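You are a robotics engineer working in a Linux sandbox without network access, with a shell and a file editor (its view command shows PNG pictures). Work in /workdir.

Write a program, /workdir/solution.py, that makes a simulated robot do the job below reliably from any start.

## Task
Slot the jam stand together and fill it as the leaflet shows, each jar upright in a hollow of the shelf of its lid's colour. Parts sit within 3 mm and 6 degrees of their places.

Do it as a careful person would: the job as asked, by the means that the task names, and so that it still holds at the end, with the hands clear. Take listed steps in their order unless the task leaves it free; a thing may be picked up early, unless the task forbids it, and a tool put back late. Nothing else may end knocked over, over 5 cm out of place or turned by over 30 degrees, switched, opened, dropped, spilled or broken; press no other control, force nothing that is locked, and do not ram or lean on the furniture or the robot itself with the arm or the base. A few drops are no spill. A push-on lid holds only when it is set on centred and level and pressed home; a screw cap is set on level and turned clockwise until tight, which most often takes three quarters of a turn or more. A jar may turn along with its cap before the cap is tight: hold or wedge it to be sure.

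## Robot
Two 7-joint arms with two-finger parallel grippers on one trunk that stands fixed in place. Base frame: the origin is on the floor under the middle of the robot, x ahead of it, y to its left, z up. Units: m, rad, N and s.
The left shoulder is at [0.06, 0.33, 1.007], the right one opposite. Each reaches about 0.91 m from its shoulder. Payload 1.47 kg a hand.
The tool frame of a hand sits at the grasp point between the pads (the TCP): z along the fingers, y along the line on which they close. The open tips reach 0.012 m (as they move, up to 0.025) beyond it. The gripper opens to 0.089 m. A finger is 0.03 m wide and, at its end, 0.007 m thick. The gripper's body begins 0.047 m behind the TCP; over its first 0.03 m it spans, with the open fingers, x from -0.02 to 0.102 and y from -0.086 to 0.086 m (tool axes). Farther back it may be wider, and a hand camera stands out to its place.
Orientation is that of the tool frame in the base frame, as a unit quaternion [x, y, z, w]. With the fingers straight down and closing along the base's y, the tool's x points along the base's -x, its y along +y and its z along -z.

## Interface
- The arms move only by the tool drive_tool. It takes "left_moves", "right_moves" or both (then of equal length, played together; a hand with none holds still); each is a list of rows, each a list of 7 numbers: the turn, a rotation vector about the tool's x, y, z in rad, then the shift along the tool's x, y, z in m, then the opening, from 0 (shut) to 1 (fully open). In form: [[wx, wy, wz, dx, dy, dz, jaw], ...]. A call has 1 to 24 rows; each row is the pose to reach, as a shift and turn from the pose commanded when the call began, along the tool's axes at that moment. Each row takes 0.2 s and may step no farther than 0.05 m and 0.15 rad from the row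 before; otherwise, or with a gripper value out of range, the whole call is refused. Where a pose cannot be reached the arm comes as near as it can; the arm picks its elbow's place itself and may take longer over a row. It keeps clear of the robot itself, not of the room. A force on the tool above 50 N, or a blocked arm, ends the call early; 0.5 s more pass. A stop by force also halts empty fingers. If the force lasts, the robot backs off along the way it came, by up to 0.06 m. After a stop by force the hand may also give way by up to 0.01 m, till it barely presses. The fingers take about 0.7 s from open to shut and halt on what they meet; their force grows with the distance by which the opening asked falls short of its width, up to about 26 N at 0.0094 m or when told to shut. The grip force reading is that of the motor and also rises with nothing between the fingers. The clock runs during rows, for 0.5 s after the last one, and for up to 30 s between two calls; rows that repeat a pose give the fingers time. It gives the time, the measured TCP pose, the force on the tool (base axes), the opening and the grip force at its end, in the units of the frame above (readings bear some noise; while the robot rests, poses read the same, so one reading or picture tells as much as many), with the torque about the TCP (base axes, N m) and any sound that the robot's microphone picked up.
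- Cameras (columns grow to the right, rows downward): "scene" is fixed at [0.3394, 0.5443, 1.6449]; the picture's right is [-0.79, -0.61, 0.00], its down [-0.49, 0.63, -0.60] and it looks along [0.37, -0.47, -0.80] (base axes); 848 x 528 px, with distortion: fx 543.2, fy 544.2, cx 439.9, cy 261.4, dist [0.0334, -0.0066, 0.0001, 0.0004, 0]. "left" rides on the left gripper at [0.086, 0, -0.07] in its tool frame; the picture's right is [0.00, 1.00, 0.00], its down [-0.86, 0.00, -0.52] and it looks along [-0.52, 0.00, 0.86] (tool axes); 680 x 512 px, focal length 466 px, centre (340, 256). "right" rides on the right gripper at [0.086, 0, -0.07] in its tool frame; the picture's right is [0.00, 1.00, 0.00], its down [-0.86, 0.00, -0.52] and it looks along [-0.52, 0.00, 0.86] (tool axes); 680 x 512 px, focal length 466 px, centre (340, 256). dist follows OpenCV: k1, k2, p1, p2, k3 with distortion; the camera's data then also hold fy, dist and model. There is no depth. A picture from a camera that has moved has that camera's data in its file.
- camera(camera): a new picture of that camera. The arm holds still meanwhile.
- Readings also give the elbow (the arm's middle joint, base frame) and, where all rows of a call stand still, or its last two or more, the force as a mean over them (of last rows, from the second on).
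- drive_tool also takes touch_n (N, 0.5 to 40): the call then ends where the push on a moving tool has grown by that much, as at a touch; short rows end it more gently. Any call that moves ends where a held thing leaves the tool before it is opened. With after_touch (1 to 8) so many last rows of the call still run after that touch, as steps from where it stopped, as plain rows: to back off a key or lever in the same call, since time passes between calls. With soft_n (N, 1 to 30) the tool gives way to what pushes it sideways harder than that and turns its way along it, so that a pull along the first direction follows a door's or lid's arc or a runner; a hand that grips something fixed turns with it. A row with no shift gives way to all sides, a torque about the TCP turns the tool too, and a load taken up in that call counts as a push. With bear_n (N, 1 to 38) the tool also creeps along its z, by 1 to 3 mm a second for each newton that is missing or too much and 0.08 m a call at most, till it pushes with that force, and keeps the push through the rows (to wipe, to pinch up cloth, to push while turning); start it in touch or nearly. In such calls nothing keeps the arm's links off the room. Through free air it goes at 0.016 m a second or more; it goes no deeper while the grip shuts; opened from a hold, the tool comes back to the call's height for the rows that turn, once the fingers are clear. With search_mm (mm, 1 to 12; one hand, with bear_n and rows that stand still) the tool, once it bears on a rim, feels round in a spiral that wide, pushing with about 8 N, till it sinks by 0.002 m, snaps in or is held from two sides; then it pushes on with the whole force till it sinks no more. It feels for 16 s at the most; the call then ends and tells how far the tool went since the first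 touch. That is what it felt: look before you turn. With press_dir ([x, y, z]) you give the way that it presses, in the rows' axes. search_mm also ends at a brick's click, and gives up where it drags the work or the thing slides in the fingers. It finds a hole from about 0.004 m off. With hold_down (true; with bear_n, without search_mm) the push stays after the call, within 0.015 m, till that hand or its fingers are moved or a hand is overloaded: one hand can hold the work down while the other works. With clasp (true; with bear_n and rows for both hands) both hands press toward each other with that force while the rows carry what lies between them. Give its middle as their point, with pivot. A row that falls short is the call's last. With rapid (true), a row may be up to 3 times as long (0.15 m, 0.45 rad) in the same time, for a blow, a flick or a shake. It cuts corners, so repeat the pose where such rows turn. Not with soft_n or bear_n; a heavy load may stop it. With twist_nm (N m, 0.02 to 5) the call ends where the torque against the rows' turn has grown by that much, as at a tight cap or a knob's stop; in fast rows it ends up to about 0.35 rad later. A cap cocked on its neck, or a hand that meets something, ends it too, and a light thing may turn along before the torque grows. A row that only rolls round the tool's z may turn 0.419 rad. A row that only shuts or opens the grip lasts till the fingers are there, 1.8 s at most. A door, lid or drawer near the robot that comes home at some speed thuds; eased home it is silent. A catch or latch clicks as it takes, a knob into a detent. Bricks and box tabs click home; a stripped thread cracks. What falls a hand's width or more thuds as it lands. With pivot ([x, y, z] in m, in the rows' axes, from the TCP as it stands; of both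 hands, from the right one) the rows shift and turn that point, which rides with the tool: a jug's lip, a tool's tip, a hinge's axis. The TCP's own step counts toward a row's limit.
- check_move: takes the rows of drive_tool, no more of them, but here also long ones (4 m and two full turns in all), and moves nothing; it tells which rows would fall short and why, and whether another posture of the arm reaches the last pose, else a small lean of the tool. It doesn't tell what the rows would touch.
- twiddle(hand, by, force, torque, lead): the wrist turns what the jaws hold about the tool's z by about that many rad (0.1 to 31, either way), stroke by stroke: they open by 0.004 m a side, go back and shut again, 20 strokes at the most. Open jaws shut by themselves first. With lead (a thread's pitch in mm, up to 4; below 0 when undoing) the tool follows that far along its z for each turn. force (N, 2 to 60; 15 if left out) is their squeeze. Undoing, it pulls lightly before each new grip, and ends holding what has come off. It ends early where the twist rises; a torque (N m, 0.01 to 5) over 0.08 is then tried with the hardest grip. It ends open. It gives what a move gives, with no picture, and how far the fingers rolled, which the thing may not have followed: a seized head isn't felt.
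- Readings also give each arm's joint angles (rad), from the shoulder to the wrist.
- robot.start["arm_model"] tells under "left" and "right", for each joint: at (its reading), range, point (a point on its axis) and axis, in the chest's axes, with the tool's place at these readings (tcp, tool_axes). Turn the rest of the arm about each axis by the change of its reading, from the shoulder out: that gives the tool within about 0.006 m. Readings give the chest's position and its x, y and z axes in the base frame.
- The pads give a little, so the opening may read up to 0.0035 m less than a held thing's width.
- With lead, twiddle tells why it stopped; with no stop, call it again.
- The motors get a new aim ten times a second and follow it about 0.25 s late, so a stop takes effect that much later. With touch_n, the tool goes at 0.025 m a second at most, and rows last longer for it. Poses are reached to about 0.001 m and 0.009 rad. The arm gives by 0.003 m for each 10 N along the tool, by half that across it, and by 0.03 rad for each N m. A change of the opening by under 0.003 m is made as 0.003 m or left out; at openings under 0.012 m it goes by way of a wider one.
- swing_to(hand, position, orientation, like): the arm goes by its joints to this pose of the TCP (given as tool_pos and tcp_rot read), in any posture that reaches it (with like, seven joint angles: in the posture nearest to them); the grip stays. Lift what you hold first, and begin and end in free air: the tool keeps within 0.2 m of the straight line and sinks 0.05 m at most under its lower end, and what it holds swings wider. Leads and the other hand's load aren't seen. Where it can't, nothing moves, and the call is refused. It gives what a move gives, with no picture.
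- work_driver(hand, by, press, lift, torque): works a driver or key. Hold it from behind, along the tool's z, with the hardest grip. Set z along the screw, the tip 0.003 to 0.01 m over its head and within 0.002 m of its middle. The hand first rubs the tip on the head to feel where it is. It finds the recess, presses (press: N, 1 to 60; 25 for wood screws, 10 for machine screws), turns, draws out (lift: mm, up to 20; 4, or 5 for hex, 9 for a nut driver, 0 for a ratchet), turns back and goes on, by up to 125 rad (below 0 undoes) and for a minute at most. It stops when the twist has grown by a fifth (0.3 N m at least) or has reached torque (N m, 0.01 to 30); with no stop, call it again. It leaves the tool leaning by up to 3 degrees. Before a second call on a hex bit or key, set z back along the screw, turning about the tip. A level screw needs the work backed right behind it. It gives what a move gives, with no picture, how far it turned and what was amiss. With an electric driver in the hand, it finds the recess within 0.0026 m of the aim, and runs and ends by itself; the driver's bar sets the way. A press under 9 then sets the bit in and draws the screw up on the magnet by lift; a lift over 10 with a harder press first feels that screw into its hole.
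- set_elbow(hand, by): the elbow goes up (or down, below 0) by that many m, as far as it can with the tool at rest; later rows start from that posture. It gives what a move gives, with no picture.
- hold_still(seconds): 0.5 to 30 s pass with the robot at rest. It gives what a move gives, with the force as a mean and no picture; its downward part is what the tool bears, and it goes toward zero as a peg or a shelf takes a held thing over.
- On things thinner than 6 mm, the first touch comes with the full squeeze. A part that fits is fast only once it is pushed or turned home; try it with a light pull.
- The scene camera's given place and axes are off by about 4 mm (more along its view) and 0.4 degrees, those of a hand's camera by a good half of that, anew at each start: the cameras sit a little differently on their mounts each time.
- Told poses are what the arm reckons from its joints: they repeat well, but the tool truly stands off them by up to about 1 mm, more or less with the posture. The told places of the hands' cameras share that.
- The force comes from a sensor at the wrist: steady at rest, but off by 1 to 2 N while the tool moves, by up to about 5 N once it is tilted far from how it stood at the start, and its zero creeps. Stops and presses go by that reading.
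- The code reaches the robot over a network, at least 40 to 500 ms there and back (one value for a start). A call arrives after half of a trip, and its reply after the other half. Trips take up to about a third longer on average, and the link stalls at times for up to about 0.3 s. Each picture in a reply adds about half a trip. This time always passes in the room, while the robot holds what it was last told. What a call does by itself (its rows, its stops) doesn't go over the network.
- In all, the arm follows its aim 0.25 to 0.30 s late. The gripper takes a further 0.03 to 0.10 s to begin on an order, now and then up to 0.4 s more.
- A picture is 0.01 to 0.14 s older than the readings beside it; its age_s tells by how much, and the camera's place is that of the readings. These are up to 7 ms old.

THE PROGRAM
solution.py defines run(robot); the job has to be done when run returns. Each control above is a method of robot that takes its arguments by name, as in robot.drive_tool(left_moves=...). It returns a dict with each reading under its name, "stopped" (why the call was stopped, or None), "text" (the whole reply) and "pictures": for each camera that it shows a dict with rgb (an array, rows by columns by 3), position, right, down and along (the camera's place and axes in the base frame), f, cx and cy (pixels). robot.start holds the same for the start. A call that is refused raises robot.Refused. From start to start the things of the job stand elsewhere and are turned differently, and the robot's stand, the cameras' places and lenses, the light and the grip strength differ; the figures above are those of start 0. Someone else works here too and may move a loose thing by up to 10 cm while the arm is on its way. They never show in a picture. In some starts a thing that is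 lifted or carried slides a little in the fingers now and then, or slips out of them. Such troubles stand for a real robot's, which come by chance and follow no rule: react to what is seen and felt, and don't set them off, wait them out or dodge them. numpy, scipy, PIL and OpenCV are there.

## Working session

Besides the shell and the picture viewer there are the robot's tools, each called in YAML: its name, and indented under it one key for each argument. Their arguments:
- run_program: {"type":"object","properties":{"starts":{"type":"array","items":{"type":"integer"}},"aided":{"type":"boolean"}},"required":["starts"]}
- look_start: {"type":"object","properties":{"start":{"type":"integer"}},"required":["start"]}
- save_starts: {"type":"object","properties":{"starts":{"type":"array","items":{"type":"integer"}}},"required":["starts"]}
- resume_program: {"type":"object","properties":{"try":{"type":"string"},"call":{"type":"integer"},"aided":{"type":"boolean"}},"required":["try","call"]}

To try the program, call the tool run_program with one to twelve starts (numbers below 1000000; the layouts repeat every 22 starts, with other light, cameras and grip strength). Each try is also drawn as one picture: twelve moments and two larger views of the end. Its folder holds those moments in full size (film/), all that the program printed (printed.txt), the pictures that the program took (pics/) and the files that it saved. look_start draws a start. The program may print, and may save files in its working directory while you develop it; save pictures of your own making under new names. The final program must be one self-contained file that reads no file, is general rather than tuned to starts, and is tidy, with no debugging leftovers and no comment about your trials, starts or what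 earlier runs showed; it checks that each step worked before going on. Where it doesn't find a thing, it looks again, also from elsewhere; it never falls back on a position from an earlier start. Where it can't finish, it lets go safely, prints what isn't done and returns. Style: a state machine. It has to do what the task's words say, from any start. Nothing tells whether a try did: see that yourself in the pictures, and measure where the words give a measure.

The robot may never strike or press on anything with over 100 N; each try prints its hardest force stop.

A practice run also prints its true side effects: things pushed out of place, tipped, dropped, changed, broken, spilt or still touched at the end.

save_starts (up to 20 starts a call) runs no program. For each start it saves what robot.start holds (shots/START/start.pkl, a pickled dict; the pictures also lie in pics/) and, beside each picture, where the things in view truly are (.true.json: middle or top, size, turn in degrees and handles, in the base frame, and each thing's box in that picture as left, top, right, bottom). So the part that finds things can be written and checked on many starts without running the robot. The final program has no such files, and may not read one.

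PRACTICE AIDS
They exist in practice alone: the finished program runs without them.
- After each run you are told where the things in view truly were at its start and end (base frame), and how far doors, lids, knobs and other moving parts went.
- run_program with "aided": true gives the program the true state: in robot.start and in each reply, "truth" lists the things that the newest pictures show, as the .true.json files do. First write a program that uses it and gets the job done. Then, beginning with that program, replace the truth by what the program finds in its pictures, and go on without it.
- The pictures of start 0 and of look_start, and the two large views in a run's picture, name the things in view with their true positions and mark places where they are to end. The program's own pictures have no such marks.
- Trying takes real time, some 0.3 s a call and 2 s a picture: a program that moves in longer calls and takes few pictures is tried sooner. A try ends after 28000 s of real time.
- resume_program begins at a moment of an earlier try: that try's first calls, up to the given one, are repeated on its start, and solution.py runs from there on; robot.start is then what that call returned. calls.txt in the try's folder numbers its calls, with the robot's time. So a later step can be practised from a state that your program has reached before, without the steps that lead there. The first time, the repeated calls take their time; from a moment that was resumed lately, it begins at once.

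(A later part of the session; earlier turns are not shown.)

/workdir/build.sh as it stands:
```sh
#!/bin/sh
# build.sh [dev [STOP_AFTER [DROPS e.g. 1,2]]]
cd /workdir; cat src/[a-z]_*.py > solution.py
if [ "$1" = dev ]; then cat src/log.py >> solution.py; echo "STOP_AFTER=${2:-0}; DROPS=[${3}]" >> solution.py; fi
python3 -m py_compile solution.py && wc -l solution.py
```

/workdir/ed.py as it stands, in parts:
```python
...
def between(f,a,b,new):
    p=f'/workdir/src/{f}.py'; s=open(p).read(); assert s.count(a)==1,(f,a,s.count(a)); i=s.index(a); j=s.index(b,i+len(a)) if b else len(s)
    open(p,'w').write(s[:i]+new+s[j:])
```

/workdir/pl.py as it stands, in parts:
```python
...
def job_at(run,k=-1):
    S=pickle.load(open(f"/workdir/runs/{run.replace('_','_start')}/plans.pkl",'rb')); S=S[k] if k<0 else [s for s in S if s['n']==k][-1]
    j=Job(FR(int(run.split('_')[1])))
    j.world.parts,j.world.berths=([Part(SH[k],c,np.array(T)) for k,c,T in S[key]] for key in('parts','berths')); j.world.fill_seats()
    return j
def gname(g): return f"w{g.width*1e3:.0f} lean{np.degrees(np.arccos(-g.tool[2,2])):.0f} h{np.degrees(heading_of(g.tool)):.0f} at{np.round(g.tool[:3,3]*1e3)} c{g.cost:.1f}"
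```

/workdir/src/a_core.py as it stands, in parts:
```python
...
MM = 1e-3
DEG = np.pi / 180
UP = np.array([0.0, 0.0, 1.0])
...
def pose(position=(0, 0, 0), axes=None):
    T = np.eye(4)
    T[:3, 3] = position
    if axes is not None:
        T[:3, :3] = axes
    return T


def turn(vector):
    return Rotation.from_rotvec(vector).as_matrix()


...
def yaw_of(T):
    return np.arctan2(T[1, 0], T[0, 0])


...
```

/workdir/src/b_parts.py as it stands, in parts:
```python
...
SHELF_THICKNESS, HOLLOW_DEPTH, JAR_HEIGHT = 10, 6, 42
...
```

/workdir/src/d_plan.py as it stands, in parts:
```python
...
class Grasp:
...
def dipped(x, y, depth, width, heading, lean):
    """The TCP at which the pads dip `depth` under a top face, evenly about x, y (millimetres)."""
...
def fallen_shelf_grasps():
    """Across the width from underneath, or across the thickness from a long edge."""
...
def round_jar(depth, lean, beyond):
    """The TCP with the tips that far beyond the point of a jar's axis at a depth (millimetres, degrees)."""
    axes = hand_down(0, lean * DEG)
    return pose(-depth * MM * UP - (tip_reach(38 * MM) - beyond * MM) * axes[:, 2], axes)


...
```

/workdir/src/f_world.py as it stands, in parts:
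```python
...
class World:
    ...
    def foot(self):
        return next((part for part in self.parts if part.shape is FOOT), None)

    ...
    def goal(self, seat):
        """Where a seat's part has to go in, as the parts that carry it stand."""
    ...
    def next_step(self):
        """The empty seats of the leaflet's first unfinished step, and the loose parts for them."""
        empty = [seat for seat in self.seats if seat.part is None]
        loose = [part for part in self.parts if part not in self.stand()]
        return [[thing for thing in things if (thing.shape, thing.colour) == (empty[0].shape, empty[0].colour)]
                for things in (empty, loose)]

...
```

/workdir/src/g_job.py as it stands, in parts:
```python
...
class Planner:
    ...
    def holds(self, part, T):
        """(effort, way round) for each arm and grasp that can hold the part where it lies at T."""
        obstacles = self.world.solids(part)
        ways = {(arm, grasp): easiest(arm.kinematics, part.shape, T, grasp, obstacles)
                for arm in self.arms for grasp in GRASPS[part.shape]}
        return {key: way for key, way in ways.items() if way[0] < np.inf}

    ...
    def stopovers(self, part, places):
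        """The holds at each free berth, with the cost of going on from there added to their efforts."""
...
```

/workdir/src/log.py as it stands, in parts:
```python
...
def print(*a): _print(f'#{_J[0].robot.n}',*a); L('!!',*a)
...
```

```bash
cd /workdir && cat src/f_world.py; cat src/log.py; cat tmp/z2.py
```

```text
# ---------------------------------------------------------------- what is known of the table

TABLE_Z = 0.75
TABLE = Boxes.of([(100, 1500, -1200, 1200, 700, TABLE_Z / MM)])
WORK_AREA = np.array([(0.22, -0.8), (1.0, 0.65)])
KINDS = {FOOT: "foot", SIDE: "side", SHELF: "shelf", JAR: "jar"}
KIT = [(FOOT, None), *((SHELF, colour) for colour in STEP_Y), *2 * [(SIDE, None)],
       *3 * [(JAR, colour) for colour in STEP_Y]]
REST_HEIGHT = {FOOT: 20 * MM, SIDE: 18 * MM, SHELF: 23 * MM, JAR: 47 * MM}
SURE = {FOOT: 0.72, SIDE: 0.68, SHELF: 0.68, JAR: 0.58}
PROOF = {FOOT: 60, SIDE: 65, SHELF: 75, JAR: 40}
LABEL_PROOF = 30
DEPTH = {SIDE: TAB * MM, SHELF: (STEM + CROWN) * MM, JAR: HOLLOW_DEPTH * MM}
FACES = {FOOT: [], SIDE: [(0, 90, 0), (0, -90, 0), (0, 0, 0)], SHELF: [(0, 0, 0), (180, 0, 0), (90, 0, 0)],
         JAR: [(0, 0, 0), (180, 0, 0), (90, 0, 0)]}
LOOSE_DOUBT = {FOOT: spread(0.05, 0.2, 1.5, 0.3), SIDE: spread(0.7, 0.3, 0.7, 0.7),
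               SHELF: spread(0.5, 0.5, 1.5, 1), JAR: spread(0.5, 0.1, 1.5, 1)}
SWAY = np.diag([0.02 * DEG, 1 * DEG, 0.2 * DEG, 0.7 * MM, 0.5 * MM, 0.03 * MM])
HUES = {"red": 4, "orange": 43, "purple": 255}


@dataclass(eq=False)
class Part:
    shape: Shape
    colour: str
    pose: np.ndarray
    held: bool = False

    def __str__(self):
        return " ".join(filter(None, (self.colour, KINDS[self.shape])))


@dataclass(eq=False)
class Seat:
    """A place in the stand, in the foot's frame."""
    shape: Shape
    colour: str
    place: np.ndarray
    part: Part = None


def leaflet_seats():
    """The stand's places in the order of the leaflet."""
    seats = [Seat(SIDE, None, level(x * MM, 0, 0)) for x in (-SLOT_X, SLOT_X)]
    tops = {colour: level(0, y * MM, (STEP_Z[colour] + SHELF_THICKNESS) * MM) for colour, y in STEP_Y.items()}
    seats += [Seat(SHELF, colour, top) for colour, top in tops.items()]
    seats += [Seat(JAR, colour, top @ level(x * MM, 0, (JAR_HEIGHT - HOLLOW_DEPTH) * MM))
              for colour, top in tops.items() for x in HOLLOW_X]
    return seats


def tint(views, T, ring, z=0, share=1.0):
    """Median colour of the share of some points that is nearest to each camera, or None where they are hidden."""
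    points, colours = apply(T, np.c_[ring, np.full(len(ring), z)] * MM), []
    for view in views:
        distance = np.linalg.norm(points - view.eye, axis=1)
        at = view.project(points[view.shows(points) & (distance <= np.quantile(distance, share))]).round().astype(int)
        colours += list(view.rgb[at[:, 1], at[:, 0]])
    return np.median(colours, axis=0) if len(colours) > 5 else None


def shows_label(shape, T):
    return shape is JAR and T[2, 2] > 0.8


def colour_of(views, shape, T):
    """The colour of a shelf or of a jar's lid, or None if it has none of the kit's or lacks its white label."""
    rgb = None
    if shape is SHELF:
        rgb = tint(views, T, np.vstack([polygon(x, 0, 24, 16) for x in HOLLOW_X]))
    elif shows_label(shape, T):
        rgb, label = tint(views, T, polygon(0, 0, 16.8, 40)), tint(views, T, polygon(0, 0, 12.5, 40))
        if rgb is None or label is None or label.min() < 1.15 * rgb.min():
            return None
    elif shape is JAR:
        rgb = tint(views, T, polygon(0, 0, 19, 40), -5, 0.25)
    if rgb is None:
        return None
    hue, saturation, _ = cv2.cvtColor(np.float32([[rgb]]), cv2.COLOR_RGB2HSV)[0, 0]
    colour = min(HUES, key=lambda name: abs(wrap((hue - HUES[name]) * DEG)))
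    return colour if saturation > 0.15 and abs(wrap((hue - HUES[colour]) * DEG)) < 40 * DEG else None


def resting(shape, T=np.eye(4)):
    """T, set level at the height at which the shape is laid out."""
    return level(*T[:2, 3], TABLE_Z + REST_HEIGHT[shape], yaw_of(T))


def laid(shape, face, slope=(0, 0)):
    """A shape on one of its faces, with its middle over the origin and its lowest point level with that."""
    axes = turn((*slope, 0)) @ turn(np.array(face) * DEG)
    points = shape.edges.point @ axes.T
    low, high = points.min(0), points.max(0)
    return pose((*-(low + high)[:2] / 2, -low[2]), axes)


def fallen(shape, face, tilt):
    """Attitudes of a shape that has come down on a face, on top of anything, tilted any way."""
    heights = TABLE_Z + (np.arange(0, 0.06, 0.018) if tilt else np.arange(0, 0.135, 0.011))
    return [moved(laid(shape, face, slope), height * UP)
            for slope in polygon(0, 0, tilt, 12 if tilt else 1) for height in heights]


def yaws_of(shape, face=(0, 0, 0)):
    return np.arange(0, 360, 3 if shape is not JAR else 15 if face[0] % 180 else 360) * DEG


def nearest_way(shape, T, like):
    """T, turned to that one of the shape's equal ways round which is nearest to `like`."""
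    step = 2 * np.pi / SYMMETRY[shape] if shape is not JAR else 1e-6
    return T @ level(0, 0, 0, step * np.round(yaw_of(inverse(T) @ like) / step))


def around(place, reach):
    return np.array([place[:2] - reach, place[:2] + reach])


class World:
    """The parts found so far, the stand's seats, and the berths in which the parts were laid out."""

    def __init__(self):
        self.parts, self.berths, self.lost = [], [], []
        self.seats = leaflet_seats()

    @property
    def foot(self):
        return next((part for part in self.parts if part.shape is FOOT), None)

    def stand(self):
        return [self.foot] + [seat.part for seat in self.seats if seat.part]

    def missing(self):
        return Counter(KIT) - Counter((part.shape, part.colour) for part in self.parts)

    def lacks(self, shape):
        return any(wanted is shape for wanted, _ in self.missing())

    def forget(self, part):
        self.parts = [other for other in self.parts if other is not part]
        self.lost.append(part)
        self.fill_seats()

    # -- what is in the way

    def solids(self, *but):
        return Boxes.join([TABLE] + [part.shape.boxes.at(part.pose) for part in self.parts if part not in but])

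    def outward(self):
        """Level axes along the foot's edges, with x leading away from the robot."""
        return turn(wrap(4 * yaw_of(self.foot.pose)) / 4 * UP) if self.foot else np.eye(3)

    def backdrop(self):
        """The room beyond the foot that is left to the leaning leaflet."""
        if not self.foot:
            return NOTHING
        beyond = pose((*self.foot.pose[:2, 3], TABLE_Z), self.outward()) @ pose((0.13, 0, 0), turn((0, 35 * DEG, 0)))
        return Boxes.of([(0, 250, -350, 350, 0, 330)]).at(beyond)

    def cover(self, part):
        """All that may hide a part's edges, or crowd them as a tab does its slot's."""
        in_slots = part.shape is SIDE and not part.held and part.pose[2, 2] > 0.98
        slots = Boxes.of([(-20, 20, -85, 85, -18, -0.5)] if in_slots else [])
        others = self.solids(part).at(pose(-MM * UP)).grown(np.array([2, 2, 0]) * MM)
        return Boxes.join([others, slots.at(part.pose)])

    def model(self, first, *others):
        """The shape that parts make together, in the frame of the first, and all that may hide it."""
        if not others:
            return first.shape, self.cover(first)
        placed = [(part.shape, inverse(first.pose) @ part.pose) for part in (first, *others)]
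        edges = Edges.join(shape.edges.at(T) for shape, T in placed)
        tabs = Boxes.join(shape.boxes.at(T).grown(3 * MM) for shape, T in placed if shape in (SIDE, JAR))
        filled = (edges.tone < 0) & tabs.contain(edges.point)
        return (Shape(edges.only(~filled), Boxes.join(shape.boxes.at(T) for shape, T in placed)),
                self.solids(first, *others))

    # -- finding and measuring

    def discover(self, views, shape, guesses, doubt, reaches=(6, 4, 3, 2)):
        """Add the missing parts of a shape that the pictures show near a guess, in a seat or where they were."""
        guesses = guesses + [self.goal(seat) for seat in self.seats if seat.shape is shape and self.is_ready(seat)]
        guesses += [part.pose for part in self.lost if part.shape is shape]

        def fitted(T):
            return fit(views, shape, T, doubt, self.cover(Part(shape, None, T)), reaches)

        fits = [seen for seen in map(fitted, guesses) if seen.support > 0.55]
        fits += [fitted(seen.pose @ SHELF_UNDERSIDE) for seen in fits if shape is SHELF]
        for seen in sorted(fits, key=lambda seen: -seen.proof):
            colour = colour_of(views, shape, seen.pose)
            free = shape.boxes.at(seen.pose).clearance(self.solids(shape is SIDE and self.foot)) > -6 * MM
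            proof = seen.proof + LABEL_PROOF * shows_label(shape, seen.pose)
            if seen.support > SURE[shape] and proof > PROOF[shape] and free and (shape, colour) in self.missing():
                self.parts.append(Part(shape, colour, seen.pose))

    def discover_resting(self, views, area, shapes=KINDS, doubt=spread(0.3, 2, 4, 0.5)):
        for shape in filter(self.lacks, shapes):
            maps = EdgeMaps(views, area, 2 * MM, 0.16, NOTHING)
            self.discover(views, shape, search(maps, shape, [resting(shape)], yaws_of(shape), 24), doubt)

    def discover_anyhow(self, views, area):
        for shape in filter(self.lacks, KINDS):
            fine = EdgeMaps(views, area, 2 * MM, 0.05 if shape is JAR else 0.16, NOTHING)
            guesses = search(fine, shape, [resting(shape)], yaws_of(shape), 24)
            maps = fine if shape is JAR else EdgeMaps(views, area, 4 * MM, 0.16, NOTHING)
            for face, tilt in itertools.product(FACES[shape], np.array([0, 10, 20, 32, 45]) * DEG):
                guesses += search(maps, shape, fallen(shape, face, tilt), yaws_of(shape, face), 16)
            self.discover(views, shape, guesses, spread(5, 3, 4, 8), (12, 12, 8, 8, 6, 4, 3, 2))

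    def firmness(self, view, parts):
        shape, cover = self.model(*parts)
        return firmness(view, shape, parts[0].pose, cover)

    def measure(self, views, part, doubt, **options):
        """Refine a part's pose where the pictures show it there; returns the fit."""
        seen = refit(views, part.shape, part.pose, doubt, self.cover(part), **options)
        if seen.support > SURE[part.shape]:
            part.pose = seen.pose
        return seen

    def sees(self, view, part, doubt, **options):
        return self.measure([view], part, doubt, **options).support > SURE[part.shape]

    def locate_stand(self, views):
        """Refine the pose of all that is built so far, or find where it has been moved to; False if unseen."""
        shape, cover = self.model(*self.stand())
        doubt = spread(0.05, 1, 3, 0.4)
        seen = refit(views, shape, resting(FOOT, self.foot.pose), doubt, cover)
        if seen.count and seen.evidence < 0.6:
            maps = EdgeMaps(views, around(self.foot.pose[:3, 3], 0.14), 2 * MM, 0.16, cover)
            places = search(maps, shape, [resting(FOOT)], yaw_of(self.foot.pose) + np.arange(-60, 61, 2) * DEG, 6)
            fits = [fit(views, shape, T, doubt, cover) for T in places]
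            seen = max([seen] + [f for f in fits if f.evidence > 0.7 and f.count > 100], key=lambda f: f.evidence)
        if seen.evidence < 0.6:
            return False
        change = seen.pose @ inverse(self.foot.pose)
        for part in self.stand():
            part.pose = change @ part.pose
        return True

    def align(self, view, parts):
        """Take the arm's small errors out of a view's camera pose, by the parts that it shows."""
        shape, cover = self.model(*parts)
        T = parts[0].pose
        seen = fit([view], shape, T, adjoint(pose(view.eye - T[:3, 3])) @ spread(0.1, 0.1, 0.4, 0.3), cover, (3, 2, 2))
        view.told = T @ inverse(seen.pose) @ view.told

    def measure_foot(self, views):
        """Measure the foot on its own, as the stand on it may sway by several millimetres."""
        fits = [fit(views, FOOT, self.foot.pose @ level(x * MM, 0, 0), LOOSE_DOUBT[FOOT], self.cover(self.foot))
                for x in (0, -4, 4, -8, 8)]
        seen = max(fits, key=lambda seen: seen.support)
        if seen.evidence > 0.6:
            self.foot.pose = seen.pose

    def review(self, views):
        """Measure each part that the pictures should show, and forget those that are no longer there."""
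        if self.foot and sum(self.firmness(view, self.stand()) for view in views) > 60:
            self.locate_stand(views)
        shown = [part for part in self.parts if sum(self.firmness(view, [part]) for view in views) > 20]
        loaded = [bearer.part for seat in self.seats if seat.part for bearer in self.bearers(seat)]
        for aligned in (False, True) if shown else ():
            for view in views if aligned else []:
                self.align(view, shown)
            for part in sorted(shown, key=lambda part: -part.pose[2, 3]):
                if part.shape is FOOT:
                    self.measure_foot(views)
                elif part.shape is SIDE and part in loaded:
                    self.measure(views, part, adjoint(pose(axes=part.pose[:3, :3])) @ SWAY, starts=6)
                elif self.measure(views, part, LOOSE_DOUBT[part.shape], starts=6).support < 0.5 and aligned:
                    if part not in loaded:
                        self.forget(part)

    # -- the stand

    def bearers(self, seat):
        """The seats whose parts carry this one's."""
        below = {SIDE: None, SHELF: (SIDE, None), JAR: (SHELF, seat.colour)}[seat.shape]
        return [other for other in self.seats if (other.shape, other.colour) == below]

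    def goal(self, seat):
        """Where a seat's part has to go in, as the parts that carry it stand."""
        bearers = self.bearers(seat)
        if seat.shape is SIDE:
            return self.foot.pose @ seat.place
        if seat.shape is JAR:
            shelf = nearest_way(SHELF, bearers[0].part.pose, self.foot.pose)
            return shelf @ inverse(bearers[0].place) @ seat.place
        a, b = (apply(side.part.pose, seat.place[:3, 3]) for side in bearers)
        return level(*(a + b)[:2] / 2, (self.foot.pose @ seat.place)[2, 3], np.arctan2(*(b - a)[1::-1]))

    def is_ready(self, seat):
        return self.foot and all(bearer.part for bearer in self.bearers(seat))

    def sits_in(self, part, seat):
        """Whether all of a part has entered a seat, if not yet gone home; the stand may sway."""
        if (part.shape, part.colour) != (seat.shape, seat.colour) or not self.is_ready(seat):
            return False
        place = self.goal(seat) if seat.shape is JAR else self.foot.pose @ seat.place
        points = part.shape.edges.point
        off = abs(apply(inverse(nearest_way(part.shape, place, part.pose)) @ part.pose, points) - points).max(0)
        return (off < (14 * MM, 6 * MM, DEPTH[part.shape] - 2 * MM)).all()

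    def fill_seats(self):
        for seat in self.seats:
            seat.part = next((part for part in self.parts if self.sits_in(part, seat)), None)

    def next_step(self):
        """The empty seats of the leaflet's first unfinished step, and the loose parts for them."""
        empty = [seat for seat in self.seats if seat.part is None]
        loose = [part for part in self.parts if part not in self.stand()]
        return [[thing for thing in things if (thing.shape, thing.colour) == (empty[0].shape, empty[0].colour)]
                for things in (empty, loose)]

    def faults(self):
        """(distance, seat, push) for each push that the sides, or the shelves on them, need to stand true.

        A sway of the whole stand is taken out at the top shelf.
        """
        filled = [seat for seat in self.seats if seat.part and seat.shape is not JAR]
        for seat in filter(lambda seat: seat.shape is filled[-1].shape, filled):
            true = inverse(seat.part.pose) @ nearest_way(seat.shape, self.foot.pose @ seat.place, seat.part.pose)
            for push in PUSHES[seat.shape]:
                distance = (apply(true, push.spot) - push.spot) @ push.way
                if distance > 1.5 * MM and (push.way[2] or seat.colour in (None, "purple")):
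                    yield distance, seat, push

# ======== dev logging
import pickle,sys,time,traceback,resource
np.set_printoptions(precision=1,suppress=True,linewidth=200)
_L=open('log.txt','w'); _P=[]; _J=[None]; _T=[0]; _S=[]
def L(*a): _print(*a,file=_L); _L.flush()
_print=print
def print(*a): _print(f'#{_J[0].robot.n}',*a); L('!!',*a)
def _v(a,k=1e3): return '['+' '.join(f'{x*k:.1f}' for x in a)+']'
class Spy:
    def __init__(s,r): s.r=r; s.start=r.start; s.Refused=r.Refused; s.n=0; s.last=r.start; s.drop=None; s.dropped=set()
    def __getattr__(s,name):
        def call(**k):
            s.n+=1; cut=False
            if name=='drive_tool' and s.drop is not None:
                key=[q for q in k if q.endswith('_moves')][0]; rows=k[key]
                if s.drop<len(rows):
                    k[key]=rows[:s.drop]+[r[:6]+[min(1,r[6]+.25)] for r in (rows+rows[-1:]*2)[s.drop:s.drop+3]]; k[key]=k[key][:24]; cut=True; s.drop=None
                else: s.drop-=len(rows)
            try:
                r=getattr(s.r,name)(**k)
                if cut: r['stopped']='injected drop'
            except s.r.Refused as e: L(f'  #{s.n} REFUSED',name,str(e)[:200]); raise
            _T[0]=r.get('clock',_T[0])
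            if name=='camera':
                c=k['camera']; p=dict(r['pictures'][c]); p['rgb']=cv2.imencode('.jpg',np.asarray(p['rgb']),[cv2.IMWRITE_JPEG_QUALITY,92,cv2.IMWRITE_JPEG_SAMPLING_FACTOR,cv2.IMWRITE_JPEG_SAMPLING_FACTOR_444])[1]
                j=_J[0]; a=j.arms.get(c)
                _P.append(dict(n=s.n,cam=c,pic=p,truth=r.get('truth'),mount=a and a.mount,tool=a and a.pose,width=a and a.width,state=getattr(j,'_state',''),
                   parts=[(KINDS[q.shape],q.colour,q.pose.copy(),q.held) for q in j.world.parts],fits=[]))
                L(f'  #{s.n} pic {len(_P)-1} {c}')
            else:
                s.last=r; x=[l for l in r['text'].split('\n') if 'heard' in l or 'thud' in l]
                if x: L(f'  #{s.n} SOUND',x)
            return r
        return call
def _wrap(cls,name,after):
    f=getattr(cls,name)
    def g(self,*a,**k):
        return after(f,self,*a,**k)
    setattr(cls,name,g)
def _drive(f,self,wp,*a,**k):
    j=_J[0]; step=len(j.world.stand())
    if getattr(j,'_state','')=='carry' and step in DROPS and step not in self.robot.dropped and len(wp)>12:
        self.robot.dropped.add(step); self.robot.drop=int(np.random.default_rng().uniform(0,.85)*len(wp))
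    try: return f(self,wp,*a,**k)
    finally:
      if wp:
        e=self.pose[:3,3]-wp[-1][:3,3]; t=_J[0].transfer; h=''; last=self.robot.last
        if t and t.in_hand is not None and getattr(_J[0],'_state','') in('seat','release'): h=' home'+_v(self.pose[:3,3]-(t.end@inverse(t.in_hand))[:3,3])
        L(f'  #{self.robot.n} t{_T[0]:.0f} {self.hand[0]} n{len(wp)} {"T%g"%k["touch_n"] if "touch_n" in k else ""} at{_v(self.pose[:3,3])}{h or " err"+_v(e)} F{_v(last[self.hand+"_force"],1)} w{self.width*1e3:.1f}',(last['stopped'] or '').split(':')[-1][:42],_v(self.joints,1) if len(wp)>8 else '')
_wrap(Arm,'drive',_drive)
def _swing(f,self,T,like):
    p=self.pose; q=np.array(self.joints); r=f(self,T,like); L(f'  #{self.robot.n} t{_T[0]:.0f} {self.hand[0]} swing by{_v(self.pose[:3,3]-p[:3,3])} dq{abs(self.joints-q).max():.1f} off{abs(np.array(like)-self.joints).max():.1f}',self.robot.last['stopped'] or ''); return r
_wrap(Arm,'swing',_swing)
_refit=refit
def refit(view,shape,guess,*a,**k):
    r=_refit(view,shape,guess,*a,**k)
    if getattr(_J[0],'_state','')!='survey':
        L(f'     fit {KINDS.get(shape,"stand")} n{r.count} s{r.support:.2f} d{_v(twist_of(inverse(guess)@r.pose))}')
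        for p in _P[-len(view):]: p['fits'].append((KINDS.get(shape,'foot'),guess,r.pose))
    return r
def _discover(f,self,views,*a):
    n=len(self.parts); f(self,views,*a)
    for p in self.parts[n:]:
        if _J[0]._state!='survey': L(f'     found {p} at{_v(p.pose[:3,3])} z{_v(p.pose[:3,2],100)}')
        for q in _P[-len(views):]: q['fits'].append((KINDS[p.shape],p.pose,p.pose))
_wrap(World,'discover',_discover)
def _forget(f,self,p): L('     forget',p,_v(p.pose[:3,3])); f(self,p)
_wrap(World,'forget',_forget)
def _state(name):
    def after(f,self):
        self._state=name; L(f'{name.upper()} #{self.robot.n} t{_T[0]:.0f}'); W=self.world
        if name=='plan': _S.append(dict(n=self.robot.n,parts=[(KINDS[q.shape],q.colour,q.pose.tolist()) for q in W.parts],berths=[(KINDS[q.shape],q.colour,q.pose.tolist()) for q in W.berths],mounts={h:a.mount.tolist() for h,a in self.arms.items()}))
        if name=='press': print('press',[(f'{d*1e3:.1f}',str(s.part),int(p.way@(1,2,3))) for d,s,p in self.faults()])
        if name=='plan' and STOP_AFTER and len(W.stand())>STOP_AFTER and not self.faults(): return State.FINISH
        r=f(self); t=self.transfer
        if name=='survey':
            L('  mounts',[_v(twist_of(a.mount)) for a in self.arms.values()])
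            if W.missing(): print('missing',[(KINDS[a],b) for a,b in W.missing().elements()])
        if name=='plan' and t and r is State.APPROACH:
            L(f'  == {t.part} {t.arm.hand} cost {t.cost:.1f} lean {np.degrees(np.arccos(-t.grasp.tool[2,2])):.0f} at{_v(t.grasp.tool[:3,3])} w{t.grasp.width*1e3:.0f} from{_v(t.start[:3,3])} to{_v(t.end[:3,3])}','' if t.seat else 'RELAY' if not t.onward else f'PASS lean {np.degrees(np.arccos(-t.onward.grasp.tool[2,2])):.0f} at{_v(t.onward.grasp.tool[:3,3])}')
        if name in('check','inspect'):
            L('  off',' '.join(f'{KINDS[s.shape][:2]}'+_v(apply(inverse(W.foot.pose),apply(s.part.pose,q))-apply(s.place,q)) for s in W.seats for q in[(0,.061,.108) if s.shape is SIDE else (0,0,0)] if s.part and (name=='inspect' or s.part is t.part)))
        return r
    _wrap(Job,name,after)
for _s in State:
    if _s is not State.END: _state(_s.name.lower())
STOP_AFTER=0; RESUME=None; DROPS=()
def run(robot):
    spy=Spy(robot); j=_J[0]=Job(spy); j.robot=spy
    try:
        if RESUME:
            SH={v:k for k,v in KINDS.items()}
            j.world.parts,j.world.berths=([Part(SH[k],c,np.array(T)) for k,c,T in RESUME[key]] for key in('parts','berths')); j.world.fill_seats()
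            for h,a in j.arms.items(): a.mount=np.array(RESUME['mounts'][h]); a.calibrated=True; a.settle()
        j.run(); [j.robot.camera(camera=c) for c in ('scene',)]
    except Exception: traceback.print_exc(file=sys.stdout); traceback.print_exc(file=_L)
    print('t',_T[0],'MB',resource.getrusage(0).ru_maxrss//1024); pickle.dump(_P[:260],open('pics.pkl','wb')); pickle.dump(_S,open('plans.pkl','wb')); _L.close()
exec(open('/workdir/pl.py').read())
def chain(j):
    out=[]
    for k in range(5):
        t0=time.time(); t=j.planner.next_transfer()
        if not t: out.append('NONE'); break
        while t:
            out.append(f'{t.arm.hand[0]} {gname(t.grasp)} cost{t.cost:.1f} toolz{np.round((t.end@t.grasp.tool)[:3,2],1)} {time.time()-t0:.0f}s'+' PASS'*bool(t.onward)); t.part.pose=t.end; last=t; t=t.onward
        if last.seat: break
    return out
if __name__=='__main__':
  for run,k in(('016_13',96),('016_10',None),('017_13',151),('017_14',244),('017_0',182)):
    S=pickle.load(open(f"/workdir/runs/{run.replace('_','_start')}/plans.pkl",'rb'))
    j=job_at(run,k or S[1]['n']); print(run,*chain(j),sep='\n  ')
```

```bash
cd /workdir && ./build.sh dev && cat pl.py && cat tmp/y10.py && cat tmp/p3.py && ls runs | tail -30 && cat src/a_core.py | sed -n 150,275p
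```

```text
1995 solution.py
exec(open('/workdir/vt.py').read())
class FR:
    class Refused(Exception): pass
    def __init__(s,n): s.start=pickle.load(open(f'/workdir/shots/{n%22}/start.pkl','rb'))
def job_at(run,k=-1):
    S=pickle.load(open(f"/workdir/runs/{run.replace('_','_start')}/plans.pkl",'rb')); S=S[k] if k<0 else [s for s in S if s['n']==k][-1]
    j=Job(FR(int(run.split('_')[1])))
    j.world.parts,j.world.berths=([Part(SH[k],c,np.array(T)) for k,c,T in S[key]] for key in('parts','berths')); j.world.fill_seats()
    return j
def gname(g): return f"w{g.width*1e3:.0f} lean{np.degrees(np.arccos(-g.tool[2,2])):.0f} h{np.degrees(heading_of(g.tool)):.0f} at{np.round(g.tool[:3,3]*1e3)} c{g.cost:.1f}"
exec(open('/workdir/pl.py').read())
def offs(W): return ' '.join(f'{KINDS[s.shape][:2]}'+str(np.round((apply(inverse(W.foot.pose),apply(s.part.pose,q))-apply(s.place,q))*1e3,1)) for s in W.seats[:5] for q in[(0,.061,.105) if s.shape is SIDE else (0,0,0)] if s.part)
for a in sys.argv[1:]:
  run=a.split(':')[0].replace('_','_start')
  for i in map(int,a.split(':')[1].split(',')):
    j=Job(FR(0)); W=j.world=pview(run,i)[1]; W.fill_seats(); vs=[pview(run,i+k)[0] for k in range(3)]; n=len(W.parts); old=list(W.parts); t0=time.time()
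    c=np.mean([v.eye+v.camera[:3,2]*(v.eye[2]-.8)/-v.camera[2,2] for v in vs],0); j.take_stock(vs,c)
    print(run,i,n,len(W.parts),[(str(p),p.pose[:3,3]*1e3,p.pose[:3,2]) for p in W.parts if p not in old],offs(W),f'{time.time()-t0:.0f}s')
exec(open('/workdir/vt.py').read())
class R: pass
def desc(t):
    g=t.grasp; lean=np.degrees(np.arccos(-g.tool[2,2])); return f"{'' if t.seat else 'RELAY>'}{t.arm.hand[0].upper()}{lean:.0f}w{g.width*1e3:.0f}@{g.tool[1 if t.part.shape is SIDE else 0,3]*1e3:.0f}:{t.cost:.1f} "
def job_of(n):
    r=R(); r.start=pickle.load(open(f'/workdir/shots/{n}/start.pkl','rb')); J=Job(r); W=J.world
    W.parts=[Part(p.shape,p.name.split()[0] if p.shape in(SHELF,JAR) else None,p.pose) for p in parts_of(n)]
    W.berths=[copy.copy(p) for p in W.parts]; return J,W
if __name__=='__main__':
  for n in ([int(a) for a in sys.argv[1:]] or range(22)):
    J,W=job_of(n); line=f'{n} '; t0=time.time(); worst=None
    for k in range(20):
        if all(s.part for s in W.seats): break
        t=J.planner.next_transfer()
        if not t: line+=f'NONE({len(W.stand())-1},{sum(W.missing().values())})'; break
        if t.part.shape is not JAR: line+=desc(t)
        elif not worst or t.cost>worst.cost: worst=t
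        t.part.pose=t.end; W.fill_seats()
    print(line,'|',worst and desc(worst),f'{time.time()-t0:.0f}s',flush=True)
013_start15
013_start7
014_start1
014_start11
014_start2
014_start3
014_start5
014_start7
014_start8
014_start9
015_start11
015_start12
015_start16
015_start18
015_start20
015_start4
015_start6
015_start9
016_start10
016_start13
016_start14
016_start17
016_start19
016_start21
017_start0
017_start10
017_start13
017_start14
017_start17
017_start21
NOTHING = Boxes.of([])


def cylinder(radius, z0, z1):
    """Four crossed boxes that enclose an upright cylinder (millimetres)."""
    slab = Boxes.of([(-radius, radius, -0.415 * radius, 0.415 * radius, z0, z1)])
    return Boxes.join(slab.at(level(0, 0, 0, k * np.pi / 4)) for k in range(4))


def rod(a, b, radius):
    z = (b - a) / np.linalg.norm(b - a)
    x = np.cross(z, UP if abs(z[2]) < 0.9 else (1.0, 0.0, 0.0))
    x /= np.linalg.norm(x)
    return Boxes(((a + b) / 2)[None], np.array([x, np.cross(z, x), z]).T[None],
                 np.array([[radius, radius, np.linalg.norm(b - a) / 2]]))


# ---------------------------------------------------------------- the gripper's shape

FULL_OPENING = 0.089


def tip_reach(opening):
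    """How far the finger tips stand beyond the TCP at an opening."""
    return np.sqrt(0.0547 ** 2 - (opening / 2 - 0.0095) ** 2) - 0.030


def pad_boxes(opening):
    w, t = opening / 2 / MM, tip_reach(opening) / MM
    return Boxes.of([(-15, 15, s * w, s * (w + 7), t - 40, t) for s in (-1, 1)])


def hand_boxes(opening, camera=True):
    """All of the gripper but its pads."""
    w, t = opening / 2 / MM, tip_reach(opening) / MM
    elbow = 55 + 0.72 * w
    spans = [(-23, 34, -52, 52, -85, -47), (-37, 37, -52, 52, -150, -85), (-38, 38, -53, 53, -190, -150),
             (-58, -30, -18, 18, -122, -83)]
    if camera:
        spans += [(72, 109, -15, 15, -101, -65), (34, 80, -6, 6, -130, -88)]
    for s in (-1, 1):
        spans += [(-8, 8, s * (w + 7), s * (w + 13), t - 42, t - 11),
                  (-16, 16, s * (w + 1), s * (w + 18), -50, t - 40),
                  (-7, 7, s * (w + 18), s * (w + 30), -50, t - 46),
                  (-7, 7, s * (w + 18), s * elbow, -92, t - 57)]
    return Boxes.of(spans)


def gripper_boxes(opening, camera=True):
    return Boxes.join([pad_boxes(opening), hand_boxes(opening, camera)])


# ---------------------------------------------------------------- arm kinematics

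UPPER_ARM = np.array([0.0525, 0.0, 0.293])
FOREARM = np.array([-0.0775, 0.0, 0.3425])
WRIST_TO_TCP = np.array([-0.076, 0.0, 0.2468])
STRAIGHT_ELBOW = np.arctan2(UPPER_ARM[0], UPPER_ARM[2]) - np.arctan2(FOREARM[0], FOREARM[2])


class Kinematics:
    """Closed-form postures of one arm, one for each angle of its last joint."""

    def __init__(self, model, chest):
        self.shoulder = np.array(model["point"][0]) + chest
        self.range = np.array(model["range"])
        sign = np.sign(model["axis"][0][2])
        self.signs = np.array([sign, 1, sign, 1, sign, 1, sign])
        self.roll = np.linspace(-2.95, 2.95, 119)
        self.unroll = turn(np.outer(-self.roll, UP))

    def postures(self, T):
        """Joint angles (n, 7), elbows and wrists (n, 3) of the postures that reach T."""
        R6 = T[:3, :3] @ np.diag([-1.0, -1.0, 1.0]) @ self.unroll
        reach = T[:3, 3] - R6 @ WRIST_TO_TCP - self.shoulder
        a, b = np.linalg.norm(UPPER_ARM), np.linalg.norm(FOREARM)
        cosine = ((reach ** 2).sum(1) - a * a - b * b) / (2 * a * b)
        keep = np.tile(np.flatnonzero(abs(cosine) < 1), 2)
        if not len(keep):
            return np.zeros((0, 7)), np.zeros((0, 3)), np.zeros((0, 3))
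        side = np.repeat([-1, 1], len(keep) // 2)
        R6, reach, q7 = R6[keep], reach[keep], self.roll[keep]
        q4 = STRAIGHT_ELBOW + np.arccos(cosine[keep])
        unbend = turn(np.outer(-q4, (0, 1, 0)))
        g = unbend @ UPPER_ARM + FOREARM
        rx, rz = (reach * R6[..., 0]).sum(1), (reach * R6[..., 2]).sum(1)
        ratio = g[:, 2] / np.hypot(rx, rz)
        q6 = wrap(side * np.arccos(np.clip(ratio, -1, 1)) - np.arctan2(rx, rz))
        z4 = np.cos(q6)[:, None] * R6[..., 2] - np.sin(q6)[:, None] * R6[..., 0]
        x4 = (reach - g[:, 2:] * z4) / g[:, :1]
        y4 = np.cross(z4, x4)
        q5 = np.arctan2(-(x4 * R6[..., 1]).sum(1), (y4 * R6[..., 1]).sum(1))
        R3 = np.stack([x4, y4, z4], 2) @ unbend
        q1, q2 = np.arctan2(R3[:, 1, 2], R3[:, 0, 2]), np.arccos(np.clip(R3[:, 2, 2], -1, 1))
        q3 = np.arctan2(R3[:, 2, 1], -R3[:, 2, 0])
        back = abs(q1) + abs(q3) > np.pi
        q1, q2, q3 = wrap(q1 + back * np.pi), np.where(back, -q2, q2), wrap(q3 + back * np.pi)
        q = np.stack([q1, q2, q3, q4, q5, q6, q7], 1) * self.signs
        good = (abs(ratio) < 1) & (q > self.range[:, 0] + 0.1).all(1) & (q < self.range[:, 1] - 0.1).all(1)
        return q[good], (self.shoulder + R3 @ UPPER_ARM)[good], (self.shoulder + reach)[good]

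    def best(self, T):
        """(strain, joints, elbow, wrist) of the easiest elbow-up posture at T, or None."""
        q, elbow, wrist = self.postures(T)
        good = elbow[:, 2] > (self.shoulder[2] + wrist[:, 2]) / 2 + 0.03
        good &= (q[:, 3] > 0.68) & (q[:, 3] < 2.8) & (abs(q[:, 4]) < 2.2)
        if not good.any():
            return None
        q, elbow, wrist = q[good], elbow[good], wrist[good]
        strain = (4 * np.maximum(1.15 - q[:, 3], 0) ** 2 + 4 * np.maximum(q[:, 3] - 2.6, 0) ** 2
                  + 0.05 * q[:, 2] ** 2 + 0.05 * q[:, 4] ** 2 + np.maximum(abs(q[:, 6]) - 2.3, 0) ** 2
                  + np.maximum(0.3 - q[:, 5], 0) ** 2)
        k = np.argmin(strain)
        return strain[k], q[k], elbow[k], wrist[k]

    def bearing(self, point):
        return np.arctan2(*(point - self.shoulder)[1::-1])

    def within_reach(self, T):
        """T, drawn toward the middle of the arm's range as far as it takes to reach it with some slack."""
        radius = np.linalg.norm((T[:3, 3] - self.shoulder)[:2])
        outward = apply(level(0, 0, 0, self.bearing(T[:3, 3])), (1, 0, 0))
        for shift in np.arange(0, 0.48 - radius, np.copysign(5 * MM, 0.48 - radius)):
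            if self.best(moved(T, shift * outward)) is not None:
                return moved(T, shift * outward)
        return T
```

```bash
cd /workdir && (python3 tmp/p3.py > tmp/p3.out 2>&1 &) ; python3 tmp/y10.py 017_10:32 017_21:89 2>&1 | cut -c1-600; sleep 100; cat tmp/p3.out
```

```text
017_start10 32 14 15 [('purple shelf', array([ 711.59, -223.26,  836.84]), array([-0.04, -0.53,  0.85]))] si[-1.4  0.5 -0.2] si[0.6 0.1 0.2] 50s
017_start21 89 14 15 [('red jar', array([ 671.06, -411.05,  796.69]), array([0., 0., 1.])), ('purple jar', array([ 675.65, -383.27,  772.75]), array([-0.44, -0.9 ,  0.02]))] si[-0.2 -0.3  0.9] si[1.  0.1 0.9] sh[0.5 0.1 0.9] sh[ 0.  -0.1  0.7] sh[ 0.4 -0.2  0.6] 48s
0 R60w9@-74:3.6 R45w9@-4:0.7 L30w58@-2:0.6 L30w10@-2:2.5 L45w10@-7:2.9  | R10w38@-2:1.0  8s
1 R30w9@27:0.7 R15w9@4:0.5 L0w58@0:0.4 L30w79@0:0.8 R30w79@0:0.7  | R10w38@-2:0.9  12s
2 R0w9@35:0.8 R15w9@4:0.5 R0w58@0:0.4 R30w79@0:0.8 R0w16@0:0.8  | R10w38@-2:1.1  14s
3 R30w9@27:0.7 R15w9@4:0.5 L20w58@-3:0.5 L30w79@0:0.7 L30w79@0:0.7  | R10w38@-2:0.8  10s
4 R15w9@31:0.7 R15w9@4:0.5 L0w58@0:0.4 L30w79@0:0.7 L30w79@0:0.7  | R10w38@-2:0.9  11s
5 R30w22@-0:1.5 L15w9@4:0.5 L30w58@-2:0.6 L45w79@-0:1.0 L45w79@0:0.8  | R10w38@-2:0.9  8s
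6 L30w9@27:0.7 L15w9@4:0.5 L20w58@-3:0.5 L30w79@0:0.7 L30w79@0:0.7  | R10w38@-2:0.9  11s
7 R30w9@27:0.7 L15w9@4:0.5 L0w58@0:0.5 L30w79@0:0.7 L30w79@0:0.7  | R10w38@-2:0.9  10s
8 L30w22@0:1.5 R15w9@4:0.5 L0w58@0:0.4 L30w79@-0:0.7 L20w79@0:0.8  | R10w38@-2:0.9  9s
9 L30w9@-33:0.9 L15w9@4:0.5 L45w79@0:0.8 L30w79@0:0.7 L30w79@0:0.7  | R30w38@-6:1.4  7s
10 R30w9@27:0.7 R15w9@4:0.5 R30w58@-2:0.6 RELAY>L20w58@-3:1.9 R30w79@0:1.0 RELAY>L20w58@-3:1.9 R45w79@0:1.0  | R10w38@-2:0.8  9s
11 L30w9@27:0.7 R15w9@4:0.5 R20w58@-3:0.5 RELAY>L0w58@0:1.6 R30w79@0:0.7 R30w79@0:0.8  | R10w38@-2:0.9  10s
12 R30w9@27:0.8 R15w9@4:0.5 L0w58@0:0.4 L30w79@-0:0.7 L20w79@0:0.8  | R10w38@-2:0.9  10s
13 L30w9@27:0.7 L15w9@4:0.5 L20w58@-3:0.5 L30w79@0:0.7 L30w79@0:0.7  | R10w38@-2:1.0  9s
14 R15w9@31:0.7 L15w9@4:0.5 R30w58@-2:0.5 L30w79@0:0.7 L30w79@0:0.7  | R10w38@-2:0.9  10s
15 R15w9@31:0.7 R15w9@4:0.5 R20w58@-3:0.4 RELAY>L45w58@-62:2.8 R30w79@0:0.7 R30w79@0:0.8  | R10w38@-2:0.9  9s
16 L30w9@27:0.7 L15w9@4:0.5 L20w58@3:0.4 L30w79@-0:0.7 L30w79@0:0.7  | R10w38@-2:0.9  10s
17 R30w9@27:0.7 R15w9@4:0.5 L20w58@-3:0.5 L30w79@0:0.7 L30w79@0:0.7  | R10w38@-2:0.9  11s
18 R15w9@31:0.7 R15w9@4:0.5 R20w58@-3:0.4 RELAY>L45w58@-33:2.2 R30w79@0:0.7 R30w79@-0:0.9  | R10w38@-2:0.9  9s
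```

```bash
cd /workdir && tail -3 tmp/p3.out; cat > tmp/z3.py <<'E'
exec(open('/workdir/pl.py').read())
j=job_at('017_0',182); W=j.world
seats,parts=W.next_step(); p=parts[0]; print(p,np.round(p.pose,3)); print('foot',np.round(W.foot.pose,3))
picks=j.planner.holds(p,p.pose); print(len(picks)); 
for (a,g),(e,T) in list(picks.items())[:10]: print(a.hand,gname(g),e)
places=j.planner.holds(p,W.goal(seats[0])); print(len(places))
for (a,g),(e,T) in list(places.items())[:30]: print(a.hand,gname(g),round(e,1),g.in_hollow)
print(len(list(j.planner.stopovers(p,places))))
for q in W.parts: print(q,np.round(q.pose[:3,3]*1e3),round(np.degrees(yaw_of(q.pose))))
E
python3 tmp/z3.py
```

```text
17 R30w9@27:0.7 R15w9@4:0.5 L20w58@-3:0.5 L30w79@0:0.7 L30w79@0:0.7  | R10w38@-2:0.9  11s
18 R15w9@31:0.7 R15w9@4:0.5 R20w58@-3:0.4 RELAY>L45w58@-33:2.2 R30w79@0:0.7 R30w79@-0:0.9  | R10w38@-2:0.9  9s
19 L30w9@27:0.7 R15w9@4:0.5 L20w58@-3:0.5 L30w79@0:0.7 L30w79@0:0.7  | R10w38@-2:0.9  9s
purple shelf [[-0.99  0.09  0.07  0.75]
 [ 0.11  0.89  0.44  0.09]
 [-0.02  0.44 -0.9   0.77]
 [ 0.    0.    0.    1.  ]]
foot [[ 0.97  0.23  0.    0.74]
 [-0.23  0.97  0.   -0.07]
 [-0.   -0.    1.    0.77]
 [ 0.    0.    0.    1.  ]]
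0
80
left w58 lean20 h0 at[-61.   0.  16.] c0.7 0.2 False
left w58 lean20 h0 at[-32.   0.  16.] c0.2 0.2 False
left w58 lean20 h0 at[-3.  0. 16.] c0.1 0.4 False
left w10 lean20 h0 at[-58. -24.  23.] c3.2 0.2 True
left w10 lean20 h0 at[ -0. -24.  23.] c1.8 0.7 True
left w58 lean30 h0 at[-60.   0.  17.] c0.8 0.2 False
left w58 lean30 h0 at[-31.   0.  17.] c0.3 0.2 False
left w58 lean30 h0 at[-2.  0. 17.] c0.1 0.2 False
left w58 lean30 h0 at[27.  0. 17.] c0.3 0.3 False
left w10 lean30 h0 at[-60. -24.  24.] c3.4 0.2 True
left w10 lean30 h0 at[ -2. -24.  24.] c2.0 0.2 True
left w58 lean45 h0 at[-62.   0.  17.] c1.0 0.3 False
left w58 lean45 h0 at[-33.   0.  17.] c0.5 0.3 False
left w58 lean45 h0 at[-4.  0. 17.] c0.3 0.2 False
left w58 lean45 h0 at[25.  0. 17.] c0.5 0.2 False
left w58 lean45 h0 at[54.  0. 17.] c1.0 0.2 False
left w10 lean45 h0 at[-65. -24.  23.] c3.6 0.3 True
left w10 lean45 h0 at[ -7. -24.  23.] c2.3 0.2 True
left w10 lean45 h0 at[ 51. -24.  23.] c3.6 0.2 True
left w58 lean20 h180 at[ 3. -0. 16.] c0.1 0.4 False
left w58 lean20 h180 at[32. -0. 16.] c0.2 0.2 False
left w58 lean20 h180 at[61. -0. 16.] c0.7 0.2 False
left w10 lean20 h180 at[  0. -24.  23.] c1.8 0.4 True
left w10 lean20 h180 at[ 58. -24.  23.] c3.2 0.2 True
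left w58 lean30 h180 at[-27.  -0.  17.] c0.3 0.3 False
left w58 lean30 h180 at[ 2. -0. 17.] c0.1 0.2 False
left w58 lean30 h180 at[31. -0. 17.] c0.3 0.2 False
left w58 lean30 h180 at[60. -0. 17.] c0.8 0.2 False
left w10 lean30 h180 at[  2. -24.  24.] c2.0 0.2 True
left w10 lean30 h180 at[ 60. -24.  24.] c3.4 0.2 True
1
foot [741. -71. 770.] -13
side [834. -93. 770.] -13
side [647. -49. 771.] -13
purple jar [ 746. -264.  798.] 0
orange jar [ 686. -268.  798.] 0
red jar [ 632. -265.  798.] 0
purple jar [ 682. -326.  798.] 0
red jar [ 736. -329.  798.] 0
orange jar [ 628. -322.  797.] 0
orange jar [ 732. -387.  797.] 0
purple jar [ 625. -380.  797.] 0
red jar [ 678. -383.  797.] 0
red shelf [740. 330. 773.] 171
orange shelf [753. 417. 772.] 172
purple shelf [746.  92. 765.] 174
```

View /workdir/start0/pics/000_scene.png

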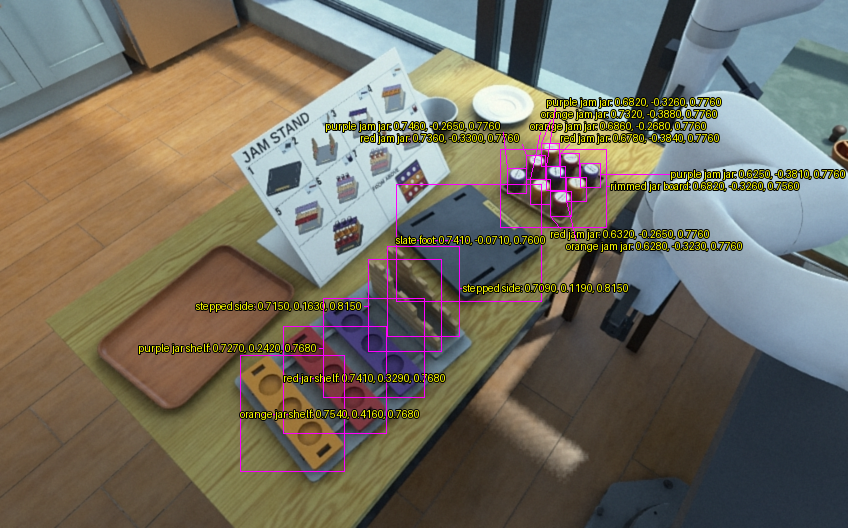

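```bash
cd /workdir && cat ed.py && python3 - <<'E'
exec(open('/workdir/ed.py').read())
between('d_plan','def fallen_shelf_grasps():','def round_jar(','''def fallen_shelf_grasps():
    """Across the thickness from a long edge, or across the width from underneath or from corner to corner."""
    def rolled(angle):
        return pose(-SHELF_THICKNESS / 2 * MM * UP, turn((angle * DEG, 0, 0)))

    for x, heading, lean in itertools.product((-70, -30, 30, 70), (0, np.pi), np.array([0, 25, 45]) * DEG):
        cost = (x / 70) ** 2 + 0.5 * lean ** 2
        yield Grasp(rolled(-90) @ dipped(x, 0, 20, 10, heading, lean) @ pose(), 22 * MM, 10 * MM, cost + 0.5)


''')
E
git status 2>/dev/null | head -1; grep -n "SHELF_UNDERSIDE" src/*.py; sed -n 1,60p src/a_core.py
```

```text
def sub(f,*pairs):
    p=f'/workdir/src/{f}.py'; s=open(p).read()
    for a,b in zip(pairs[::2],pairs[1::2]):
        assert s.count(a)==1,(f,s.count(a),a[:80]); s=s.replace(a,b)
    open(p,'w').write(s)
def between(f,a,b,new):
    p=f'/workdir/src/{f}.py'; s=open(p).read(); assert s.count(a)==1,(f,a,s.count(a)); i=s.index(a); j=s.index(b,i+len(a)) if b else len(s)
    open(p,'w').write(s[:i]+new+s[j:])
src/b_parts.py:98:SHELF_UNDERSIDE = pose(-SHELF_THICKNESS * MM * UP, turn((np.pi, 0, 0)))
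src/b_parts.py:132:    holes += [slot.at(SHELF_UNDERSIDE) for slot in holes]
src/f_world.py:190:        fits += [fitted(seen.pose @ SHELF_UNDERSIDE) for seen in fits if shape is SHELF]
import contextlib
import copy
import functools
import itertools
from collections import Counter
from dataclasses import dataclass, replace
from enum import Enum, auto

import cv2
import numpy as np
from scipy import ndimage
from scipy.spatial.transform import Rotation

MM = 1e-3
DEG = np.pi / 180
UP = np.array([0.0, 0.0, 1.0])


# ---------------------------------------------------------------- poses (4 x 4)

def pose(position=(0, 0, 0), axes=None):
    T = np.eye(4)
    T[:3, 3] = position
    if axes is not None:
        T[:3, :3] = axes
    return T


def turn(vector):
    return Rotation.from_rotvec(vector).as_matrix()


def level(x, y, z, yaw=0.0):
    return pose((x, y, z), turn((0, 0, yaw)))


def inverse(T):
    return np.linalg.inv(T)


def apply(T, points):
    return np.asarray(points) @ T[:3, :3].T + T[:3, 3]


def moved(T, shift):
    return pose(T[:3, 3] + shift, T[:3, :3])


def twist_of(T):
    """Rotation vector and shift of a pose, as one row of six."""
    return np.r_[Rotation.from_matrix(T[:3, :3]).as_rotvec(), T[:3, 3]]


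def from_twist(twist):
    return pose(twist[3:], turn(twist[:3]))


def adjoint(T):
    """Carries a twist from T's own frame into the frame that T is given in."""
    R = T[:3, :3]
```

```bash
cd /workdir && python3 - <<'E'
exec(open('/workdir/ed.py').read())
between('d_plan','def fallen_shelf_grasps():','def round_jar(','''def fallen_shelf_grasps():
    """Across the width from underneath, across the thickness from a long edge, or from corner to corner."""
    ways = [(180, 5, 8.5, 58, 0), (-90, 29, 20, 10, 0.5), *((roll, -3, 8.5, 58, 3) for roll in (-20, 20, 160, 200))]
    for roll, top, depth, width, cost in ways:
        face = pose(-SHELF_THICKNESS / 2 * MM * UP, turn((roll * DEG, 0, 0))) @ pose(top * MM * UP)
        for x, heading, lean in itertools.product((-70, -30, 30, 70), (0, np.pi), np.array([0, 25, 45]) * DEG):
            yield Grasp(face @ dipped(x, 0, depth, width, heading, lean), (width + 12) * MM, width * MM,
                        cost + (x / 70) ** 2 + 0.5 * lean ** 2)


''')
E
grep -n functools src/[a-z]_*.py; ./build.sh dev; python3 tmp/z2.py
```

```text
src/a_core.py:3:import functools
1996 solution.py
016_13
  l w65 lean90 h0 at[-17. -28.  32.] c1.3 cost3.7 toolz[ 0.3 -0.7 -0.6] 1s PASS
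  r w9 lean15 h90 at[-0. 31. 76.] c0.3 cost0.5 toolz[ 0.3  0.1 -1. ] 1s
016_10
  r w61 lean45 h180 at[-23.  61.  86.] c1.5 cost4.1 toolz[ 0.6  0.4 -0.7] 1s PASS
  l w9 lean30 h90 at[ -0. -33.  47.] c0.5 cost0.7 toolz[ 0.5 -0.  -0.9] 1s
017_13
  r w58 lean180 h0 at[ 30.  -0. -23.] c0.2 cost2.7 toolz[-0.1  1.  -0.1] 1s PASS
  l w58 lean20 h0 at[-3.  0. 16.] c0.1 cost0.3 toolz[ 0.1 -0.3 -0.9] 1s
017_14
  r w58 lean180 h0 at[ 30.  -0. -23.] c0.2 cost3.5 toolz[-0.1  1.  -0.1] 2s PASS
  l w58 lean20 h0 at[-3.  0. 16.] c0.1 cost1.5 toolz[ 0.3 -0.  -0.9] 2s
  l w79 lean30 h-90 at[-0. -2. 16.] c0.3 cost0.7 toolz[ 0.5 -0.1 -0.9] 1s
017_0
  l w58 lean148 h180 at[ 28.  -5. -18.] c3.3 cost5.6 toolz[-0.2 -0.9 -0.4] 1s PASS
  r w58 lean20 h0 at[-32.   0.  16.] c0.2 cost0.5 toolz[ 0.3 -0.1 -0.9] 1s
```

```bash
cd /workdir && sed -i '/^import functools$/d' src/a_core.py && ./build.sh dev && tail -1 solution.py && cp -r src old/src_018
```

```text
1995 solution.py
STOP_AFTER=0; DROPS=[]
```

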